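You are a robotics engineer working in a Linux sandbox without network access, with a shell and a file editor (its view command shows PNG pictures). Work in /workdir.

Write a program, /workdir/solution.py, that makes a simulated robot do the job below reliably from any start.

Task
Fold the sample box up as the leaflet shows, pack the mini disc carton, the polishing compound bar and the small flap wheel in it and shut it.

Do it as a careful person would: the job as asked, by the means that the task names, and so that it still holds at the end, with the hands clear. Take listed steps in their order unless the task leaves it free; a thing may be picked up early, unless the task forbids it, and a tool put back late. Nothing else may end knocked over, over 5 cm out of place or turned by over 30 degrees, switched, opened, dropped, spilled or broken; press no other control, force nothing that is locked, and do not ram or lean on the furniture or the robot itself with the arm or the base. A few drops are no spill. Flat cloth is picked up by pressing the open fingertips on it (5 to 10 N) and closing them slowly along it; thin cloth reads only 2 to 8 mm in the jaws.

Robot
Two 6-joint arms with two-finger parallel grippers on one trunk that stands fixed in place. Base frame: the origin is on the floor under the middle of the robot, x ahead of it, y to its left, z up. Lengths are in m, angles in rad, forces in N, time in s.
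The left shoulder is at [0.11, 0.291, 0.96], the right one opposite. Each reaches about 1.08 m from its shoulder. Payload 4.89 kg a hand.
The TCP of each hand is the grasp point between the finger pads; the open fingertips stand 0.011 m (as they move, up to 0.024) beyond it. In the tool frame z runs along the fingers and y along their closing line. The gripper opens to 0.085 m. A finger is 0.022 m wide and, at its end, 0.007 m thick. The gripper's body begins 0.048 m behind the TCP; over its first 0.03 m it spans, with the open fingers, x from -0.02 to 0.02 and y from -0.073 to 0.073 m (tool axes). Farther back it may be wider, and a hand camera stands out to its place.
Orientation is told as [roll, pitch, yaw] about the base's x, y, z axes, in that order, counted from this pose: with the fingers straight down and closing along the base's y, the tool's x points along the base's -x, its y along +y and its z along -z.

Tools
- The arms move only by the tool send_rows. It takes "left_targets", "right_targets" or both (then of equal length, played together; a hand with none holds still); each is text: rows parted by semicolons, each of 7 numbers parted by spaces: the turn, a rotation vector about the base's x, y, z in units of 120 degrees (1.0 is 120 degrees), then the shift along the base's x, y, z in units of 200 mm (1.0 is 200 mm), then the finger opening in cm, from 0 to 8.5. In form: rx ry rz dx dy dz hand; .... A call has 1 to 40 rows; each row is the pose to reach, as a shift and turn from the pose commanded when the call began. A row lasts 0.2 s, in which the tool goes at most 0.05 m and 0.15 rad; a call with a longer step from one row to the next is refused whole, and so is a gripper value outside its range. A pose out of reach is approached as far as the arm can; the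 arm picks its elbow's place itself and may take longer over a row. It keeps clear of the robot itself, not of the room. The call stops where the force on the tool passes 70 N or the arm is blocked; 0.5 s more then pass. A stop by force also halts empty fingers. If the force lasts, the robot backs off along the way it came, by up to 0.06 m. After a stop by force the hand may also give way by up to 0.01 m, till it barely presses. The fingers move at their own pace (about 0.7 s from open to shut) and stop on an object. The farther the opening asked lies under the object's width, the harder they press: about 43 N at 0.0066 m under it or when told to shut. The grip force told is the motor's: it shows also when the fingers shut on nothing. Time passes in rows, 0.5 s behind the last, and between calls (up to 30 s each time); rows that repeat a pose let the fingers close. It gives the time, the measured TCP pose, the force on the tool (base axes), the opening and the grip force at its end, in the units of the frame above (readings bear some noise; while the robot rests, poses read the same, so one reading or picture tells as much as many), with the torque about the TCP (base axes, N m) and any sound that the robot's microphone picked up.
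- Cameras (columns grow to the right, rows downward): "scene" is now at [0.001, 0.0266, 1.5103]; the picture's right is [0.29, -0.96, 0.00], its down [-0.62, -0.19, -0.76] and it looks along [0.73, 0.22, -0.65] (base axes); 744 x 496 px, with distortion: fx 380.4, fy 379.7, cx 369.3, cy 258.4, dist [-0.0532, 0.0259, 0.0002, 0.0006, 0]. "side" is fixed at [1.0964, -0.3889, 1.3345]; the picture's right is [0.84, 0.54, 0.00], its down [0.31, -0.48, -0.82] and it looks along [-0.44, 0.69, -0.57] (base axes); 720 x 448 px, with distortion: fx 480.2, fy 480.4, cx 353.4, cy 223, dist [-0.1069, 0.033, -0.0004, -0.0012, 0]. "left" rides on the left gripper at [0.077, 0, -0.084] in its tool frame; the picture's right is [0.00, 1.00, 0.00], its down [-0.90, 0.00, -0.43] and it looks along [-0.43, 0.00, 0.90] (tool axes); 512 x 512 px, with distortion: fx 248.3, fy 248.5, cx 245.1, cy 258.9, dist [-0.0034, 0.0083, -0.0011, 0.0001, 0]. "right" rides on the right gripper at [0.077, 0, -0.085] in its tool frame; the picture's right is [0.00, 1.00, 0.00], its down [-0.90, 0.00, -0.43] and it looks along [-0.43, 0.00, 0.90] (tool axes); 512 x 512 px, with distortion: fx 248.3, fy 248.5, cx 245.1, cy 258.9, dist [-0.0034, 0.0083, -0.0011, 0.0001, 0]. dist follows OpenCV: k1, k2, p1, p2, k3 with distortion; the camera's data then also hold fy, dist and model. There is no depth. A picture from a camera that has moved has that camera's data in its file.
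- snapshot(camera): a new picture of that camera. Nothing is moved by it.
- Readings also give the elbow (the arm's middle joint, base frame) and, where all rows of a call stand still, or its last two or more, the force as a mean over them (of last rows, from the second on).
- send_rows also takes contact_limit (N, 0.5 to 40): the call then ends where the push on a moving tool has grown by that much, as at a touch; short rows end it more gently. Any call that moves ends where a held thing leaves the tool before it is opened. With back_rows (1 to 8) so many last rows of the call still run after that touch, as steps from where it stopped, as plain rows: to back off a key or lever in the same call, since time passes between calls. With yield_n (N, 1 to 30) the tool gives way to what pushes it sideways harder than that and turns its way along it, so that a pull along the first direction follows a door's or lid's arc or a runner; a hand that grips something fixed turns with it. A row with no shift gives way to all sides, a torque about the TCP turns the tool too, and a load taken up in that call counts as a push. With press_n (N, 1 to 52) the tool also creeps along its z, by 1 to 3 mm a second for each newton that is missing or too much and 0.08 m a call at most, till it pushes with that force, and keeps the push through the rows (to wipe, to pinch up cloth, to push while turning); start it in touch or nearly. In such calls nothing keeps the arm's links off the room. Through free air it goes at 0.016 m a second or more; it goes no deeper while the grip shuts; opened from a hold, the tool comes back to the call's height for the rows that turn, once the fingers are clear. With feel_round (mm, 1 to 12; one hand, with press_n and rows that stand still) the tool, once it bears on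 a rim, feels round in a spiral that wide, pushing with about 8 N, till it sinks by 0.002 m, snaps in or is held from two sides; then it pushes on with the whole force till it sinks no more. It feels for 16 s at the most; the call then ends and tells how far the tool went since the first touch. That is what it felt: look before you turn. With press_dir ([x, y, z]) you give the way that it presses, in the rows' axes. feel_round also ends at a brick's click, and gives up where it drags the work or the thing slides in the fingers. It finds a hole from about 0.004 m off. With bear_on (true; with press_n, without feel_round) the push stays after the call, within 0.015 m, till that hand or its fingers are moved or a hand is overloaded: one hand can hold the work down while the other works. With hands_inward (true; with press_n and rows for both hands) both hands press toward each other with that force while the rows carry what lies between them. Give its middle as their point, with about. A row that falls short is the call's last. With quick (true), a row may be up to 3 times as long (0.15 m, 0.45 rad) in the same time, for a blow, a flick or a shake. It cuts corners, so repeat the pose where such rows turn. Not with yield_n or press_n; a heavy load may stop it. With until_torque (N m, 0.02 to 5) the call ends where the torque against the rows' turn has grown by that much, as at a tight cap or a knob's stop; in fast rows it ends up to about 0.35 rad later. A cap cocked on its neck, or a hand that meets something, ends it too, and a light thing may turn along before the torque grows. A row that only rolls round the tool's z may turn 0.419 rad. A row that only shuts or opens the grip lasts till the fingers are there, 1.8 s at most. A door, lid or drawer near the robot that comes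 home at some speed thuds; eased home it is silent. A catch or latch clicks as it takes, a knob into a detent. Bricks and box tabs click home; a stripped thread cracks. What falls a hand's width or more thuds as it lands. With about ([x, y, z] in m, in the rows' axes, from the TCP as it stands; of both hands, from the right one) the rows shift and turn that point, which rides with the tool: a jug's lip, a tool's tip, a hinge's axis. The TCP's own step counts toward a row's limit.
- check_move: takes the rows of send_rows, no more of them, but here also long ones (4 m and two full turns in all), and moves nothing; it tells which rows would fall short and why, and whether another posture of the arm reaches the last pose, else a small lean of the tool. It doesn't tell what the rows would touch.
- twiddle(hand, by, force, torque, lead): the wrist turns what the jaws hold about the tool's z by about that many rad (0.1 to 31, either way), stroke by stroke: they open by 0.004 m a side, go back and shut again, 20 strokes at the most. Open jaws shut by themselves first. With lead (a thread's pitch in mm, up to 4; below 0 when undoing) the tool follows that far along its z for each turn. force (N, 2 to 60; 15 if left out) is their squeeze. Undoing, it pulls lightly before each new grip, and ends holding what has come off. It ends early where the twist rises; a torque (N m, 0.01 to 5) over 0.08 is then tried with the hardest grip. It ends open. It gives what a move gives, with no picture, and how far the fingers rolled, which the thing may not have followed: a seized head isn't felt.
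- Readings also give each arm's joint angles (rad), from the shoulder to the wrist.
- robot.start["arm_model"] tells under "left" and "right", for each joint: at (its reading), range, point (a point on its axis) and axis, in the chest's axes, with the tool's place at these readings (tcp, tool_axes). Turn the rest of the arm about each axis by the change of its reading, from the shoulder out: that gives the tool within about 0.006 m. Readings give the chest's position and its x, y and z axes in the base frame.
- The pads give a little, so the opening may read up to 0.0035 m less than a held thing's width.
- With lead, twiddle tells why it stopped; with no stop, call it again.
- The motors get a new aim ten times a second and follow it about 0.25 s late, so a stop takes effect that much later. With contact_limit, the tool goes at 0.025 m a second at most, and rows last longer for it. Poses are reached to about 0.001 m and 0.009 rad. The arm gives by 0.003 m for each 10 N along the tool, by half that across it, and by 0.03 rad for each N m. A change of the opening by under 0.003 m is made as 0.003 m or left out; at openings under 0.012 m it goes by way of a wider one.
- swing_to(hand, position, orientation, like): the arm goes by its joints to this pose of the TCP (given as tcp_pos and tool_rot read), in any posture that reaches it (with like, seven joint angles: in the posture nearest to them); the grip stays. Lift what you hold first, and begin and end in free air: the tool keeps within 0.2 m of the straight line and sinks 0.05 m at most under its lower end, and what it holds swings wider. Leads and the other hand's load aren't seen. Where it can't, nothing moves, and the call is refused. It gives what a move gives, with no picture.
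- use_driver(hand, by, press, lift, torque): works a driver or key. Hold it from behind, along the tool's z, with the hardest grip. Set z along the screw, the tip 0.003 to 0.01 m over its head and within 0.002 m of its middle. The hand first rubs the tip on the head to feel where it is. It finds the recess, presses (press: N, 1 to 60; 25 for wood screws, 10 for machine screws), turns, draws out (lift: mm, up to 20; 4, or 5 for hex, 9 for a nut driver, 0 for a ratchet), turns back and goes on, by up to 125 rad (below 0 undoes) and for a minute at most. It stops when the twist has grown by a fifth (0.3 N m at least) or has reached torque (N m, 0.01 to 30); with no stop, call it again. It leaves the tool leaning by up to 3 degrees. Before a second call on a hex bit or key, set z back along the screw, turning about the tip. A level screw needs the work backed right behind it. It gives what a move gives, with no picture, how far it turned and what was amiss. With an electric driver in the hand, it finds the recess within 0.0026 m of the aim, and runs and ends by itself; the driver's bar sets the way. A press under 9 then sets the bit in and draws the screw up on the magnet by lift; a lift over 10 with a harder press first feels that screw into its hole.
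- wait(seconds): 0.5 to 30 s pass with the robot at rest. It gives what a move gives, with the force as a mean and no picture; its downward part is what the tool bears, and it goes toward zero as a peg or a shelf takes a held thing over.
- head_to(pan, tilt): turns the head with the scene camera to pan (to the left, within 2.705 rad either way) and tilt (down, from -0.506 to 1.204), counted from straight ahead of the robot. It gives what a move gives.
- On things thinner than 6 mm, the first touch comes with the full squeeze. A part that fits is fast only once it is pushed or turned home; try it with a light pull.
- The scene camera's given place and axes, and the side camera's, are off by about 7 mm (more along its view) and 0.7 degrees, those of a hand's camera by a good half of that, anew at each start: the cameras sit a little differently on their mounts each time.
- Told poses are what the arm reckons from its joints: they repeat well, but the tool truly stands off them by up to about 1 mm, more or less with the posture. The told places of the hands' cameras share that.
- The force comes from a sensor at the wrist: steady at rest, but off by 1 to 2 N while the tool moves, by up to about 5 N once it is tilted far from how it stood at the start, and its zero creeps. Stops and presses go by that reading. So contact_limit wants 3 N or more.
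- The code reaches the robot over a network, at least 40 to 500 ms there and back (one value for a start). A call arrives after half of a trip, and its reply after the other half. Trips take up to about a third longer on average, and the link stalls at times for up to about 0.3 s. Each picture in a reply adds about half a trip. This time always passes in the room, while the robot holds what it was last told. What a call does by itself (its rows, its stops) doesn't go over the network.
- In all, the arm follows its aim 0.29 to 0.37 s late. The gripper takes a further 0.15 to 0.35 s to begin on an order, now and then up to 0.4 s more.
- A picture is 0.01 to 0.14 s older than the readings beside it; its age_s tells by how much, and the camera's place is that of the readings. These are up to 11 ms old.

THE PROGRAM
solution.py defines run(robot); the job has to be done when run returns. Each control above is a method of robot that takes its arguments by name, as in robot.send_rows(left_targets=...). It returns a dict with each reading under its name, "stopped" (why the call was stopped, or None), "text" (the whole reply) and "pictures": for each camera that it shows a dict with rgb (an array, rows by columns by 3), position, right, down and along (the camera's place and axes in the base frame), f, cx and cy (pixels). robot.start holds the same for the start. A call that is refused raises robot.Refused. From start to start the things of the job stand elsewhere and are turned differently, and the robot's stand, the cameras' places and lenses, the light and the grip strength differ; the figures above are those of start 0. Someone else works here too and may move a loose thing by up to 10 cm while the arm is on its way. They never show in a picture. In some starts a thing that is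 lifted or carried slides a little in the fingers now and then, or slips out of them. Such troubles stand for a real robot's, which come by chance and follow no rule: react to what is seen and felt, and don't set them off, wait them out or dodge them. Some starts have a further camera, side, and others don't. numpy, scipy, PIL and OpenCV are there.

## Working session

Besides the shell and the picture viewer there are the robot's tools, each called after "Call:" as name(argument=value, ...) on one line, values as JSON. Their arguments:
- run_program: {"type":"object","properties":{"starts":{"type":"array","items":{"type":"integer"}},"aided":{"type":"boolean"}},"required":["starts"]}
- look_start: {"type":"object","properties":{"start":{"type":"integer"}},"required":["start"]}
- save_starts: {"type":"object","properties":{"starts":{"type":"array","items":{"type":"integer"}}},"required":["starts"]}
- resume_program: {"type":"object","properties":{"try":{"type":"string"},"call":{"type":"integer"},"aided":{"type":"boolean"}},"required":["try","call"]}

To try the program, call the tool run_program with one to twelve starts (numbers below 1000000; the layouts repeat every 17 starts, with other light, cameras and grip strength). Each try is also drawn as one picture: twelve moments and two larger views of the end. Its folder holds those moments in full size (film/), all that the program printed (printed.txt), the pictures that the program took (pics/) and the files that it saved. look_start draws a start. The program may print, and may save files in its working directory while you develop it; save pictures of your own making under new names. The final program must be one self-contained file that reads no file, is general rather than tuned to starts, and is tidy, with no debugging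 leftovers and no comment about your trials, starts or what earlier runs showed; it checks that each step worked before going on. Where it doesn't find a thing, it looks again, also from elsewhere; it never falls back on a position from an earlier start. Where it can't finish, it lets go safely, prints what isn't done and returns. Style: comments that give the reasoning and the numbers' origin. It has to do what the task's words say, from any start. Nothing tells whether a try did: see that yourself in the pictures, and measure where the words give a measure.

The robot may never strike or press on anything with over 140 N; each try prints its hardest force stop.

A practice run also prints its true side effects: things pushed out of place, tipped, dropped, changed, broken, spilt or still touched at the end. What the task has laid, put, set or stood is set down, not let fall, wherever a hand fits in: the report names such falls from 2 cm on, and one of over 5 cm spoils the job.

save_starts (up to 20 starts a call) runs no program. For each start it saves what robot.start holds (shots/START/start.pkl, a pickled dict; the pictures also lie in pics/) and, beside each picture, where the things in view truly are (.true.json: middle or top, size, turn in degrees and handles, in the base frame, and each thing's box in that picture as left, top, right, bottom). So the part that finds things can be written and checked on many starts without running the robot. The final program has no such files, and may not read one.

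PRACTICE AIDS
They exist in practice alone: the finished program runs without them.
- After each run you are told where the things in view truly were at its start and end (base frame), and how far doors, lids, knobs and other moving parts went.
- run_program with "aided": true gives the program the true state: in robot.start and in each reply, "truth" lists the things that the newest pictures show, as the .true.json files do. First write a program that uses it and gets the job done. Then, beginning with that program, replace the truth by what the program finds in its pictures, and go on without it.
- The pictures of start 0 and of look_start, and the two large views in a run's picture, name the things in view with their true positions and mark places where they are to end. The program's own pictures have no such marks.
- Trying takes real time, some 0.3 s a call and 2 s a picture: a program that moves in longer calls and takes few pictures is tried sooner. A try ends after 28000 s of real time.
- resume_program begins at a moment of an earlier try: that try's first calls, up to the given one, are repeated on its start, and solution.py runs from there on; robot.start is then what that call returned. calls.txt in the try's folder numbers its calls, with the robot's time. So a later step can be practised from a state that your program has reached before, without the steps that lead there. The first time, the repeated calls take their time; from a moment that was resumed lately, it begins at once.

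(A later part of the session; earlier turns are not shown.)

```bash
cd /workdir && cat build.py && wc -l src/*.py
```

```text
import sys,glob
src=''.join(open(f).read() for f in sorted(glob.glob('/workdir/src/?_*.py')))
open('/workdir/final.py','w').write(src)
if len(sys.argv)>1 and sys.argv[1]=='final': open('/workdir/solution.py','w').write(src)
else:
    opts=dict(a.split('=') for a in sys.argv[1:])
    open('/workdir/solution.py','w').write(src+'\n\nOPTS=%r\n'%opts+open('/workdir/dbg.py').read())
  169 src/a_base.py
  278 src/b_view.py
   83 src/c_items.py
  146 src/d_arms.py
  576 src/e_job.py
  324 src/f_pack.py
 1576 total
```

```bash
cd /workdir && cat src/e_job.py
```

```text
# ---------------------------------------------------------------- the job

BENCH = 0.74      # a usual bench height; only the first guess, until pictures and touch tell
CLEAR = 140       # fingertips travel this high (mm), above every standing wall
INSET = 0.088     # the base's middle this far from the table's edge lets the near panels overhang
SETTING = 8       # seconds in which a crease that is held bent takes most of its set
OFF_CARD = BULGE + 1.9    # from the middle of the pushing tip to the middle of the card, mm

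# A flat panel's fold.  spots and attitudes give, for the lift and for the overfold, the
# place along the hinge and the hand's attitude; they keep the hand off the other hand and
# off the standing panels.  The lift pushes on the panel's edge with push (N), the tip up
# to depth (mm) below the table's top where the edge overhangs.  A crease springs back to
# 0.6 of the angle it was held at, so a panel that is to stand at 90 degrees has to be held
# at 150; over is larger still by what the arm gives.  least is what the next steps need.
Fold = namedtuple('Fold', 'name hand width spots attitudes depth push over aim least')
NEAR_SIDE = Fold('near side', RIGHT, 51.5, (10, 10), ((270, -15, 0), (270, -15, 0)),
                 depth=5, push=12, over=162, aim=90, least=85)
FAR_SIDE = Fold('far side', LEFT, 51.5, (5, 25), ((90, 0, 0), (90, 5, 12)),
                depth=2, push=16, over=158, aim=90, least=85)
# The wings lean in a little, so that they will come down inside the sides.
NEAR_WING = Fold('near wing', RIGHT, 42, (205, 205), ((270, -19, -17), (270, -19, -17)),
                 depth=8, push=10, over=167, aim=97, least=91)
FAR_WING = Fold('far wing', LEFT, 42, (235, 235), ((90, 0, 0), (90, 5, 12)),
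                depth=2, push=16, over=167, aim=98, least=91)
# The flap is left leaning out, so that it will press on the inner wall and hold the lid.
# It is worked 25 mm beyond its middle, which leaves the left arm room before its shoulder.
FLAP = Fold('flap', LEFT, 42.5, (25, 25), ((180, 0, 0), (180, 0, 10)),
            depth=2, push=16, over=122, aim=69, least=58)

# Where the other hand pins the card: it leans away from the fold and from the working hand.
# Friction on the table (0.35) and on the tip (0.6) must together outdo the working push,
# so the force (N) is about twice that push.
Hold = namedtuple('Hold', 'hand point attitude force')
BEHIND_FRONT = Hold(LEFT, (0, 68, CARD), (180, 0, 35), 50)
ON_WALL_TOP = Hold(RIGHT, (0, -91, 45), (270, -15, -32), 25)

Grasp = namedtuple('Grasp', 'hand pose lean')


class Job:
    def __init__(self, robot):
        self.robot, self.arms = robot, Arms(robot)
        self.mounts = {LEFT: np.zeros(6), RIGHT: np.zeros(6)}    # corrections of the hand cameras
        self.tints = {}       # camera -> the table's colour, once seen beside much card
        self.seen = {}        # sample -> where it was last found
        self.box = self.table = None
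        self.held = None      # the Hold that now pins the card
        self.lost = False     # whether the last picture failed to match the box

    # ---- poses in the box frame

    def tip(self, point, axes, grip=0.0):
        """The pose that puts the middle of the fingertips at this point."""
        axes = self.box.axes @ axes
        return Pose(self.box.world(point) - axes[:, 2] * finger_length(grip), axes, grip)

    def corner(self, point, axes, side=0):
        """The shut tip's lowest corner at the point's height, its end toward side * Y at its Y."""
        corners = TIP_CORNERS @ axes.T
        offset = vec(0, side * (side * corners[:, 1]).max(), corners[:, 2].min())
        return self.tip(vec(*point) - offset, axes)

    def ball(self, point, axes):
        """The shut tip taken as a ball, for pushes whose direction keeps changing."""
        return self.tip(point + axes[:, 2] * BULGE, axes)

    def where(self, hand):
        return self.box.local(self.arms.tip(hand))

    # ---- moves

    def rise(self, hand, height=CLEAR):
        """Go straight up.  In free air the measured pose is again the commanded one."""
        if self.held and self.held.hand == hand:
            self.held = None
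        gap = height - self.where(hand)[2]
        if gap > 20:
            self.arms.go(hand, shifted(self.arms.aim[hand], UP * gap / 1000))
            self.arms.settle(hand)

    def route(self, hand, pose):
        """Over the top to the pose, ending at rest so that a picture can follow."""
        self.rise(hand)
        low = CLEAR - self.box.local(pose.place + pose.axes[:, 2] * finger_length(pose.grip))[2]
        return [shifted(pose, UP * max(low, 0) / 1000), pose, pose]

    def travel(self, hand, pose):
        return self.arms.go(hand, *self.route(hand, pose))

    def stand_by(self, *hands):
        spots = {LEFT: self.tip((-20, 270, 200), attitude(135, 0, 10)),
                 RIGHT: self.tip((-110, -250, 200), attitude(210, -15, -10))}
        self.arms.move({hand: self.route(hand, drawn_in(hand, spots[hand])) for hand in hands})

    def park(self, *hands):
        """Out of the other arm's way, in front of the hand's own shoulder."""
        square = turn(UP, self.table.yaw)
        spots = {hand: Pose(SHOULDER[hand] + square @ vec(0.42, 0.04 if hand == LEFT else 0, 0.03),
                            square @ DOWN, 0.0) for hand in hands}
        self.arms.move({hand: self.route(hand, spots[hand]) for hand in hands})

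    def touch(self, hand, pose, doubt=0.004):
        """Set the tip down where pose has it touch; returns how much higher (m) it stopped."""
        self.travel(hand, shifted(pose, UP * (doubt + 0.006)))
        self.arms.feel(hand, shifted(pose, -UP * (doubt + 0.003)), pose.place[2] - doubt + 0.0055)
        return self.arms.aim[hand].place[2] - pose.place[2]

    def sight(self, hand, point, axes):
        """Hover over a point of the box and look, for the box may have been moved meanwhile."""
        self.travel(hand, self.corner((point[0], point[1], CLEAR), axes))
        self.look(hand)

    def pinned(self, hold):
        return (self.held is hold and not self.lost
                and np.linalg.norm((self.where(hold.hand) - hold.point)[:2]) < 25)

    def hold(self, hold):
        if self.pinned(hold):
            return
        if self.held is hold:
            self.stand_by(OTHER[hold.hand])
        axes = attitude(*hold.attitude)
        self.sight(hold.hand, hold.point, axes)
        # Once packing has begun, the samples leave no room for a dragging finger.
        if not self.seen and (self.lost or not self.lies_well(2.5)):
            self.bring_to_edge()
            self.sight(hold.hand, hold.point, axes)
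        elif self.lost:
            self.stand_by(RIGHT)
            self.overview()
            self.stand_by(LEFT)
        self.touch(hold.hand, self.corner(hold.point, axes))
        self.arms.press([hold.hand], hold.force, -UP, bear_on=True)
        self.held = hold

    def approach(self, hold, point, axes):
        """Pin the box, and look at it with the working hand over the point."""
        for _ in range(3):
            self.hold(hold)
            self.sight(OTHER[hold.hand], point, axes)
            if self.pinned(hold):
                return
        raise GiveUp('the box does not stay under the holding finger')

    # ---- looking

    def picture(self, camera):
        picture = self.robot.snapshot(camera=camera)['pictures'][camera]
        view = View(camera, picture, self.tints.get(camera))
        if min(view.card.mean(), view.table.mean()) > 0.05:
            self.tints.setdefault(camera, view.tint)
        view.remount(self.mounts.get(camera, np.zeros(6)))
        return view

    def look(self, hand):
        """Bring the box's place up to date from this hand's camera."""
        view = self.picture(hand)
        box, agree = fit_box([view], self.box)
        if agree < 0.7:
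            moved = search_box(view, self.box, 0.13, self.box.yaw + np.arange(-32, 33, 4))[0]
            box, agree = max((box, agree), fit_box([view], moved), key=lambda fit: fit[1])
        self.lost = agree < 0.5
        if not self.lost:
            self.box = box
        return view

    def measure(self, hand, name, lowest=0):
        """The panel's angle as this hand's camera sees it; lowest if it is not made out."""
        angle, score = read_angle(self.look(hand), self.box, name, np.arange(lowest, 120, 1.5))
        self.box.expect(name, *((angle, 2) if score > 0.15 else (lowest, 10)))
        return self.box.angle[name]

    def find_blank(self):
        """Find the table and the blank with the head, turning it if they are not in view."""
        pan, tilt = self.robot.start['head pan, tilt']
        for look_aside in (0, 0, -0.5, 0.5):
            view = self.picture('scene')
            table = find_table(view, BENCH)
            if table:
                guess = Box(turn(UP, table.yaw) @ vec(table.edge + 0.25, 0, BENCH), 0)
                box, score = search_box(view, guess, 0.7, np.arange(0, 360, 6))
                if score > 0.65:
                    self.box, self.table = fit_box([view], box)[0], table
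                    return
            # The arms may hide the blank, so they are spread before the next look.
            spread = {hand: SHOULDER[hand] * vec(1, 1.4, 1) + vec(0.4, 0, 0.1) for hand in OTHER}
            self.arms.move({hand: [Pose(place, DOWN, 0.0)] for hand, place in spread.items()})
            self.robot.head_to(pan=pan + look_aside, tilt=tilt)
        raise GiveUp('the flat box was not found')

    def overview(self):
        """Look at the whole box with the left hand's camera, wherever it has got to."""
        for height in (200, 300):
            square = turn(UP, self.table.yaw - self.box.yaw)
            above = self.tip(vec(0, 75, height) + square @ vec(30, 0, 0), square @ attitude(180))
            self.travel(LEFT, drawn_in(LEFT, above))
            view = self.picture(LEFT)
            box, score = search_box(view, self.box, 0.15, self.box.yaw + np.arange(-40, 41, 4))
            box, agree = fit_box([view], box, {LEFT: self.mounts[LEFT]})
            if agree > 0.7:
                self.box, self.lost = box, False
                return
        raise GiveUp('the box was lost from view')

    def measure_table(self):
        """The head sees the table's edge only to 2 or 3 cm, so look at it from straight above."""
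        axes = turn(UP, self.table.yaw)
        above = self.work_place() + axes @ vec(0, 0.2, 0.3)
        self.travel(LEFT, drawn_in(LEFT, Pose(above, axes @ attitude(180), 0.0)))
        view = self.picture(LEFT)
        along = (above @ axes)[1] + np.arange(-0.4, 0.4, 0.01)
        depth = self.table.edge + np.arange(-0.06, 0.08, 0.001)
        level = np.full((len(along), len(depth)), self.box.centre[2])
        pixels = view.project(np.stack([*np.meshgrid(depth, along), level], -1) @ axes.T)
        green, card = (view.read(image, pixels) > 0.5 for image in (view.table, view.card))
        # Counted from the outside, each line across the edge turns green where the top begins.
        first = green.argmax(1)
        outside = np.arange(len(depth)) < first[:, None] - 3
        good = ((first > 8) & (green.sum(1) > 15) & view.shows(pixels).all(1)
                & ((card & outside).sum(1) < 2))
        if good.sum() > 12:
            points = np.c_[depth[first[good]], along[good]].astype(np.float32)
            dx, dy, x, y = cv2.fitLine(points, cv2.DIST_WELSCH, 0.003, 1e-4, 1e-4).ravel()
            skew = float(np.degrees(np.arctan(-dx / dy)))
            if abs(skew) < 4:
                left_end = along[(green | card).sum(1) > 15].max() - x * sin(skew)
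                self.table = Table(self.table.yaw + skew, x * cos(skew) + y * sin(skew), left_end)

    def calibrate(self):
        """Fit the hand cameras' mounts on the flat blank.

        A mount's error turns with the hand while the blank stays, so views from three
        headings of each hand tell the two apart.
        """
        views = []
        for hand, spots in (
                (LEFT, (((30, 75, 200), (180, 0, 0)), ((0, 20, 220), (90, 0, 15)),
                        ((-20, 110, 220), (260, -10, 0)))),
                (RIGHT, (((-70, 20, 200), (180, -20, 0)), ((-60, 40, 200), (270, -20, -15)),
                         ((-60, -20, 200), (110, -22, 0))))):
            for point, angles in spots:
                self.travel(hand, drawn_in(hand, self.tip(point, attitude(*angles))))
                views.append(self.picture(hand))
            self.stand_by(hand)
        mounts = dict(self.mounts)
        box, agree = fit_box(views, self.box, mounts, (14, 14, 10, 7, 4, 3, 3))
        if agree > 0.75:
            self.box, self.mounts = box, mounts
        return agree > 0.75

    # ---- bringing the blank to the table's edge

    def work_place(self):
        """The spot at the edge that suits both arms, with the flap still on the table."""
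        axes = turn(UP, self.table.yaw)
        left, right = SHOULDER[LEFT] @ axes, SHOULDER[RIGHT] @ axes
        # The right arm works on the box up to 0.945 m ahead of its shoulder and 0.97 m from it.
        # The left one is cramped within 0.55 m.  The holding fingers need 0.06 m of table.
        depth = self.table.edge + np.clip(right[0] + 0.945 - self.table.edge, 0.06, INSET)

        def aside(shoulder, distance):
            return np.sqrt(max(distance ** 2 - (depth - shoulder[0]) ** 2, 0.15 ** 2))

        along = min(right[1] + aside(right, 0.97), left[1] - aside(left, 0.55), 0.13,
                    self.table.left_end - 0.37)
        return axes @ vec(depth, along, self.box.centre[2])

    def lies_well(self, slack):
        miss = (self.work_place() - self.box.centre) @ turn(UP, self.table.yaw) / slack
        return (abs(miss[0]) < 0.008 and -0.01 < miss[1] < 0.03
                and abs(wrap(self.table.yaw - self.box.yaw)) < 2.5 * slack)

    def drag(self):
        """Slide the blank with a fingertip on each end; with one, if the right cannot reach."""
        square = turn(UP, self.table.yaw - self.box.yaw)

        def grip_at(hand, point, camera, leans, lean_y):
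            for lean in leans:
                axes = square @ attitude(camera, lean, lean_y)
                pose = self.corner(point, axes)
                if reachable(hand, pose, shifted(pose, UP * CLEAR / 1000)):
                    return {hand: (point, axes)}
            return {}

        on_base = (-40, -60, CARD) if self.box.angle['near side'] < 30 else (-10, -20, CARD)
        grips = grip_at(RIGHT, on_base, 190, range(-15, -36, -5), -10)
        left_spot = (0, 230, CARD) if grips else (0, 40, CARD)     # on the lid, or in the middle
        grips = {**grip_at(LEFT, left_spot, 150, range(5, -36, -5), 10), **grips}
        if LEFT not in grips:
            raise GiveUp('the box lies out of reach')
        self.sight(LEFT, *grips[LEFT])
        for hand, grip in grips.items():
            higher = self.touch(hand, self.corner(*grip), 3 * self.box.level_spread + 0.003)
            if self.box.level_spread > 0.001:
                self.box.centre[2] += higher
                self.box.level_spread = 0.0003
        # The card lags the fingers by a tenth or more, and by 3 mm as the arms give.
        start, axes = self.box, turn(UP, self.table.yaw)
        miss = (self.work_place() - start.centre) @ axes
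        way = axes @ (miss + np.clip(miss * 0.12 + 0.003 * unit(miss), -0.012, 0.02))
        swing = wrap(self.table.yaw - start.yaw) * 1.12 * (RIGHT in grips)
        # The fingertips grip the card better than the table does, so it follows them.
        self.arms.press(list(grips), 15, -UP)
        spots = {hand: self.where(hand) for hand in grips}
        count = int(max(np.linalg.norm(way) / 0.012, abs(swing) / 1.7)) + 1
        paths, self.box = {hand: [] for hand in grips}, start.copy()
        for k in range(1, count + 1):
            self.box.centre = start.centre + way * k / count
            self.box.yaw = start.yaw + swing * k / count
            for hand in grips:
                by = self.box.world(spots[hand]) - self.arms.tip(hand)
                paths[hand].append(shifted(self.arms.aim[hand], by))
        self.arms.move(paths, press_n=15, press_dir=[0, 0, -1])
        self.arms.settle(*grips)
        self.stand_by(*grips)

    def bring_to_edge(self):
        self.stand_by(RIGHT)
        for attempt in range(8):
            self.overview()
            if self.lies_well(1 + max(attempt - 2, 0) / 4) and self.box.level_spread < 0.001:
                return self.stand_by(LEFT)
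            self.drag()
        raise GiveUp('the box could not be laid along the table\'s edge')

    def place_blank(self):
        self.park(RIGHT)
        self.overview()
        self.measure_table()
        for _ in range(2):
            self.bring_to_edge()
            if self.calibrate():
                return
        raise GiveUp('the blank does not match its cutting pattern')

    # ---- sides, wings and flap

    @staticmethod
    def fold_axes(fold, phase):
        """The point on the hinge at which the finger works, the way out, and the attitude."""
        panel = PANELS[fold.name]
        along = vec(abs(panel.outward[1]), abs(panel.outward[0]), 0)
        hinge = panel.hinge + along * fold.spots[phase]
        return hinge, panel.outward, attitude(*fold.attitudes[phase])

    def lift_edge(self, hand, hinge, outward, axes, width, push, depth=2):
        """Push on a flat panel's edge and carry it up by friction, to 50 degrees.

        The tip stands on the table or, where the panel overhangs it, that much deeper.
        """
        def at(r, z):
            return self.tip(vec(hinge[0], hinge[1], z) + outward * (r + TIP_HALF), axes)

        self.arms.go(hand, at(width + 8, 12))
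        on_table = self.corner((0, 0, 0), axes).place[2] + 0.0012
        self.arms.feel(hand, at(width + 8, -depth), on_table, force=4)
        low = self.where(hand)[2]
        self.arms.press([hand], push, -self.box.axes @ outward)
        pressed_in = width - ((self.where(hand) - hinge) @ outward - TIP_HALF)
        # The arc shrinks a little so that the push lasts; done quickly, the edge does not creep.
        arc = [at((width - a / 25) * cos(a) - pressed_in, low + (width - 3 - a / 25) * sin(a))
               for a in range(10, 51, 10)]
        self.arms.go(hand, *arc)
        top = width * sin(50) + 2
        self.arms.go(hand, at(width * cos(50) + 14, top), at(width + 12, top), step=0.025)
        self.arms.settle(hand)

    def overfold(self, hand, hinge, outward, axes, width, end):
        """Push a raised panel over to the angle end, and hold it there while the crease sets."""
        def at(a, radius=width - 9):
            point = (hinge + (outward * cos(a) + UP * sin(a)) * radius
                     + (outward * sin(a) - UP * cos(a)) * OFF_CARD)
            point[2] = max(point[2], BULGE + 2 + 11 * abs(axes[2, 0]))    # 2 mm over the table
            return self.ball(point, axes)

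        self.arms.go(hand, at(15, width + 13))
        if self.arms.go(hand, *(at(a) for a in [*np.arange(30, end, 8), end]), step=0.012):
            self.arms.wait(SETTING)
            # The finger goes back with the panel, so that it does not snap out from under it.
            self.arms.go(hand, *(at(a) for a in np.arange(end, 0.5 * end - 5, -10)), step=0.015)
        self.rise(hand)

    def fold_up(self, fold, hold):
        hand, name, over = fold.hand, fold.name, fold.over
        hinge, outward, axes = self.fold_axes(fold, 0)
        for _ in range(4):
            self.approach(hold, hinge + outward * (fold.width + 12), axes)
            if self.box.angle[name] < 30:
                self.lift_edge(hand, hinge, outward, axes, fold.width, fold.push, fold.depth)
            else:
                self.arms.go(hand, self.tip(hinge + outward * (fold.width + 12) + UP * 40, axes))
            self.overfold(hand, *self.fold_axes(fold, 1), fold.width, over)
            self.travel(hand, self.tip(hinge + outward * (fold.width - 10) + UP * 130, axes))
            self.box.expect(name, fold.aim, 4)
            # Folded over, a side lays its ears on the blank and bends them outward.
            for ear in (other for other in HINGES if PANELS[other].parent == name):
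                self.box.expect(ear, -35, 6)
            angle = self.measure(hand, name)
            if angle >= fold.least:
                return
            if angle > 45:
                over = min(over + (fold.aim - angle) / 0.6, 174)
        raise GiveUp('the %s does not stand up' % name)

    def fold_sides(self):
        self.fold_up(NEAR_SIDE, Hold(LEFT, (52, 0, CARD), (70, 20, 22), 35))
        self.stand_by(RIGHT)
        self.stand_by(LEFT)
        self.fold_up(FAR_SIDE, Hold(RIGHT, (-26, -5, CARD), (183, -24, -12), 35))
        self.stand_by(LEFT)

    # ---- ears

    def fold_ear(self, name, hand, angles, hold):
        side, end = PANELS[PANELS[name].parent], PANELS[name]
        hinge, outward, inward = side.hinge + end.hinge * vec(0, 1, 0), end.outward, -side.outward
        axes, over = attitude(*angles), 150

        def at(a, gap=OFF_CARD):
            # A push high up would tip the side inward and dig the ear's corner into the blank,
            # so the finger starts low and far out, and rises while that corner is about to touch.
            radius, height = np.interp(a, (35, 75), (48, 42)), np.interp(a, (0, 55), (25, 35))
            return (hinge + (outward * cos(a) + inward * sin(a)) * radius
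                    + (outward * sin(a) - inward * cos(a)) * gap + UP * height)

        for _ in range(4):
            self.approach(hold, at(-35, 22), axes)
            self.arms.go(hand, self.ball(at(-35, 22), axes))
            # An ear gives to 2 N; a snagged one would drag the box along.
            if self.arms.go(hand, *(self.ball(at(a), axes) for a in [*range(-30, over, 10), over]),
                            step=0.012, contact_limit=8):
                self.arms.wait(SETTING)
                back = [self.ball(at(a), axes) for a in range(over, 65, -10)]
                self.arms.go(hand, *back, step=0.015)
            self.travel(hand, self.corner(at(60) * vec(1, 1, 0) + UP * CLEAR, axes))
            self.box.expect(name, 88, 4)
            angle = self.measure(hand, name, -45)
            if angle >= 80:
                return
            if angle > 45:
                over = int(min(over + (88 - angle) / 0.6, 162))
        raise GiveUp('the %s does not stay folded in' % name)

    def level_ear(self, hand, x):
        """Press a front ear down to its proper 50 mm; the arm gives by 3 mm more.

        Folding its ears leaves a side leaning out by up to 9 degrees, which lifts their ends
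        into the way of the front wall's top.  Once set upright, it stays so.
        """
        axes = self.box.axes.T @ self.arms.aim[hand].axes
        self.arms.go(hand, self.corner((x, -84, 85), axes))
        self.arms.go(hand, *(self.corner((x, -84, z), axes) for z in (47, 47, 85)), step=0.012)

    def fold_ears(self):
        hold = Hold(RIGHT, (-24, -5, CARD), (180, -30, -3), 25)
        self.fold_ear('far back ear', LEFT, (150, 0, 10), hold)
        self.fold_ear('far front ear', LEFT, (75, 2, 3), hold)
        self.level_ear(LEFT, 64)
        self.stand_by(LEFT)
        hold = Hold(RIGHT, (-10, -55, CARD), (165, -18, -25), 25)
        self.fold_ear('near back ear', LEFT, (180, 4, 10), hold)
        self.stand_by(LEFT, RIGHT)
        hold = Hold(LEFT, (0, 32, CARD), (180, 0, 26), 35)
        self.fold_ear('near front ear', RIGHT, (185, -12, -12), hold)
        self.level_ear(RIGHT, -49)

    # ---- front wall and inner wall

    def slide(self, hand, poses):
        """Go slowly through the poses, two at a time, and stop where the card jams (40 N)."""
        for first in range(0, len(poses), 2):
            if not self.arms.go(hand, *poses[first:first + 2], step=0.004):
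                return False
            if np.linalg.norm(self.arms.force(hand)) > 40:
                return False
        return True

    def raise_front(self):
        """Stand the front wall up and crease the wall's top over the ears."""
        axes = attitude(180, -18, 0)

        def at(y, z):
            return self.corner((0, y, z), axes, 1)

        self.approach(BEHIND_FRONT, (0, -205), axes)
        if self.box.angle['front wall'] < 20:
            # The outermost hinge is the softest, so the first lift turns about that one.
            self.lift_edge(RIGHT, vec(0, -141, 0), vec(0, -1, 0), axes, width=53, push=14)
        # The tip bears on the raised edge, then circles the front hinge 5 mm inside that edge.
        self.arms.go(RIGHT, at(-208, 40), at(-208, 1.5), at(-192, 1.5), step=0.015)
        self.arms.go(RIGHT, *(at(-BACK_Y - 103 * cos(a), 103 * sin(a) - 11)
                              for a in (8, 14, 20, 26, 32, 40, 48, 56, 64, 72, 80)), step=0.015)
        # Pushing down close to the hinge folds the top without driving the ears in.
        path = ((-88, 88), (-78, 79), (-72, 73), (-67, 68), (-64, 62), (-62, 56), (-61, 50),
                (-60, 44), (-58, 38))
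        if self.slide(RIGHT, [at(y, z) for y, z in path]):
            self.arms.wait(6)
        self.arms.go(RIGHT, at(-58, 60), at(-62, 80), at(-90, 105), at(-130, 125), step=0.015)
        self.arms.settle(RIGHT)
        self.expect_front(52, 58, 16, spread=8)

    def tuck_front(self, attempt):
        """Roll the inner wall down and push it, low down, until its tabs drop into their slots.

        The tabs scrape over the floor, which takes some 20 N.  The wall is home at
        Y = -81; the path goes on from there by what the arm and the box give.
        """
        axes = attitude(270, -18, 6)

        def through(*path):
            return [self.corner((0, y, z), axes, -1) for y, z in path]

        self.approach(BEHIND_FRONT, (0, -140), axes)
        if attempt == 0:
            self.arms.go(RIGHT, *through((-140, 100), (-125, 85)), step=0.02)
            self.arms.go(RIGHT, *through((-110, 72), (-95, 63), (-82, 57)), step=0.004)
        else:
            # The tabs hang too high for their slots if the top is not creased enough.  So the
            # wall is drawn upright by its top, and that is pressed flat with some 30 N.
            self.arms.go(RIGHT, *through((-150, 100), (-150, 55)), step=0.02)
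            self.slide(RIGHT, through((-135, 50), (-112, 53), (-95, 52), (-90, 37)))
            self.arms.wait(SETTING)
            self.arms.go(RIGHT, *through((-84, 54)), step=0.004)
        self.slide(RIGHT, through((-70, 48), (-60, 37), (-54, 27), (-54, 17), (-58, 9), (-63, 5),
                                  (-68, 5), (-73, 6), (-78, 7), (-83, 8), (-88, 9), (-92, 9.5),
                                  (-96 - attempt, 10)))
        self.arms.go(RIGHT, *through((-60, 14), (-50, 80)), step=0.01)
        self.arms.settle(RIGHT)
        self.travel(RIGHT, *through((-50, CLEAR)))

    def expect_front(self, *angles, spread):
        for name, angle in zip(('front wall', 'wall top', 'inner wall'), angles):
            self.box.expect(name, angle, spread)

    def front_locked(self):
        """Unless the tabs hold it, the wall springs back to 50 degrees and hides the table."""
        view = self.picture(RIGHT)
        before_wall = self.box.world([[(x, -110, 35) for x in range(-50, 61, 10)]])
        if view.read(view.card, view.project(before_wall)).mean() < 0.6:
            self.expect_front(90, 85, 95, spread=2)
            if self.measure(RIGHT, 'front wall') > 78:
                return True
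        self.expect_front(52, 45, 60, spread=8)
        return False

    def fold_front(self):
        for _ in range(3):
            self.raise_front()
            if self.measure(RIGHT, 'front wall') > 25:
                break
            self.expect_front(0, 0, 5, spread=8)
        else:
            raise GiveUp('the front wall does not come up')
        for attempt in range(4):
            self.tuck_front(attempt)
            if self.front_locked():
                break
        else:
            raise GiveUp('the front wall does not lock')
        # A push on the wall's top seats the tabs fully.
        self.touch(RIGHT, self.corner((0, -83, 54), attitude(270, -15, 0)), 0.006)
        self.arms.press([RIGHT], 25, -UP)
        for name in (name for name in HINGES if 'back wall' not in lineage(name)):
            self.box.expect(name, 90, 1)
        self.stand_by(RIGHT, LEFT)

    def fold_wings(self):
        self.fold_up(NEAR_WING, Hold(LEFT, (17, 285, CARD), (157, 12, 25), 45))
        self.stand_by(RIGHT)
        self.stand_by(LEFT)
        hold = Hold(RIGHT, (-10, 200, CARD), (178, -31, -18), 35)
        self.fold_up(FAR_WING, hold)
        self.fold_up(FLAP, hold)
        self.stand_by(LEFT, RIGHT)
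```

```bash
cd /workdir && ls runs | grep 079 && f=runs/079_start300/log.txt; grep -n "STEP" $f; awk '/STEP 3/,/STEP 5/' $f | tail -90 | cut -c1-220
```

```text
079_start106
079_start111
079_start112
079_start300
079_start301
079_start302
079_start303
079_start304
079_start305
079_start306
079_start313
079_start316
1:#0 0s == STEP 0 find_blank
3:#1 0s == STEP 1 place_blank
18:#53 105s == STEP 2 fold_sides
35:#95 203s == STEP 3 fold_ears
57:#156 354s == STEP 4 fold_front
71:#205 444s == STEP 5 fold_wings
100:#281 615s == STEP 6 pack
126:#345 713s == STEP 7 shut
#95 203s == STEP 3 fold_ears
#98 206s look right ->   err [0.8, 0.1, -0.9] -0.3 y1.7 |  
#100 210s touch right -> 0.0002099  err [0.7, 0.1, -0.9] -0.2 y1.6 |  
#101 213s hold r(-24, -5) ->  z-0.5 err [0.7, 0.1, -0.9] -0.2 y1.6 |  
#103 215s look left ->   err [2.1, 1.9, -0.9] -0.0 y1.6 |  
#106 234s   dwell [[-0.0, 1.0, -1.0], [-3.0, -2.0, 24.0]] err [1.9, 1.5, -0.9] -0.2 y1.7 | fs=85 fbe=147
#110 239s measure left far back ear -45 -> 87  err [1.7, 1.6, -0.9] -0.2 y1.7 | fbe=87 
#112 243s look left ->   err [1.7, 1.4, -0.9] -0.3 y1.7 |  
#115 261s   dwell [[-0.0, -1.0, -0.0], [-3.0, 0.0, 25.0]] err [1.3, 1.2, -0.9] -0.3 y1.7 | fs=83 ffe=147
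#119 266s measure left far front ear -45 -> 88.5  err [1.5, 1.1, -0.9] -0.3 y1.7 | ffe=87 
#126 278s look right ->   err [1.2, 1.5, -0.9] 0.0 y1.8 | fs=88 
#128 282s touch right -> -0.0008721  err [1.2, 1.4, -0.9] 0.1 y1.8 |  
#129 285s hold r(-10, -55) ->  z-2.5 err [1.1, 1.2, -0.9] 0.2 y1.6 |  
#131 288s look left ->   err [-0.8, 0.4, -0.9] 0.0 y1.6 |  
#134 305s   dwell [[1.0, 1.0, -1.0], [-4.0, -2.0, 25.0]] err [-1.4, 0.4, -0.9] 0.0 y1.6 | ns=85 nbe=151
#138 310s measure left near back ear -45 -> 88.5  err [-0.8, 0.8, -0.9] -0.1 y1.6 | nbe=90 
#142 317s look left ->   err [0.4, 1.2, -0.9] -0.3 y1.6 |  
#144 322s touch left -> -0.0001662  err [0.3, 1.0, -0.9] -0.4 y1.7 |  
#145 324s hold l(0, 32) ->  z-1.9 err [0.1, 1.2, -0.9] -0.2 y1.5 |  
#147 327s look right ->   err [-1.0, 0.6, -0.9] -0.0 y1.6 |  
#150 345s   dwell [[-6.0, 0.0, 36.0], [-0.0, -1.0, -1.0]] err [-1.3, 0.7, -0.9] 0.0 y1.6 | nfe=148
#154 350s measure right near front ear -45 -> 87  err [-0.1, 0.9, -0.9] 0.3 y1.4 | ns=83 nfe=88 
#156 354s == STEP 4 fold_front
#159 358s look left ->   err [1.4, 0.7, -0.9] -0.1 y1.5 | ns=91 
#161 362s touch left -> -0.0003148  err [1.4, 0.7, -0.9] -0.1 y1.5 |  
#162 365s hold l(0, 68) ->  z-2.3 err [1.0, 0.7, -0.9] -0.1 y1.5 |  
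#165 368s look right ->   err [1.4, -0.4, -0.9] -0.2 y1.4 |  
#170 378s lift_edge right ->   err [0.6, -1.2, -0.9] -0.0 y1.3 | B=3 C=13 
#178 397s   dwell [[-3.0, 2.0, 48.0], [1.0, 3.0, 8.0]] err [0.0, -1.4, -0.9] -0.2 y1.5 | A=90 B=98 C=32 nfe=90 fs=90 ffe=90
#179 400s raise_front ->   err [-0.1, -1.4, -0.9] -0.1 y1.3 | A=52 B=57 C=16 nfe=88 ffe=87 
#180 400s measure right front wall -> 52.5  err [0.8, -2.1, -0.9] 0.0 y1.3 |  
#182 404s look right ->   err [0.5, -1.8, -0.9] 0.0 y1.2 |  
#194 426s tuck_front 0 ->   err [0.7, 2.8, -0.9] 0.4 y0.8 | A=90 B=80 C=99 nfe=90 ffe=90 
#196 426s measure right front wall -> 88.5  err [0.8, -0.2, -0.9] 0.0 y0.8 |  
#198 431s heard: click, click
#201 435s touch right 0.006 -> 7.386e-05  err [0.1, -1.2, -0.9] -0.1 y1.0 |  
#205 444s == STEP 5 fold_wings
```

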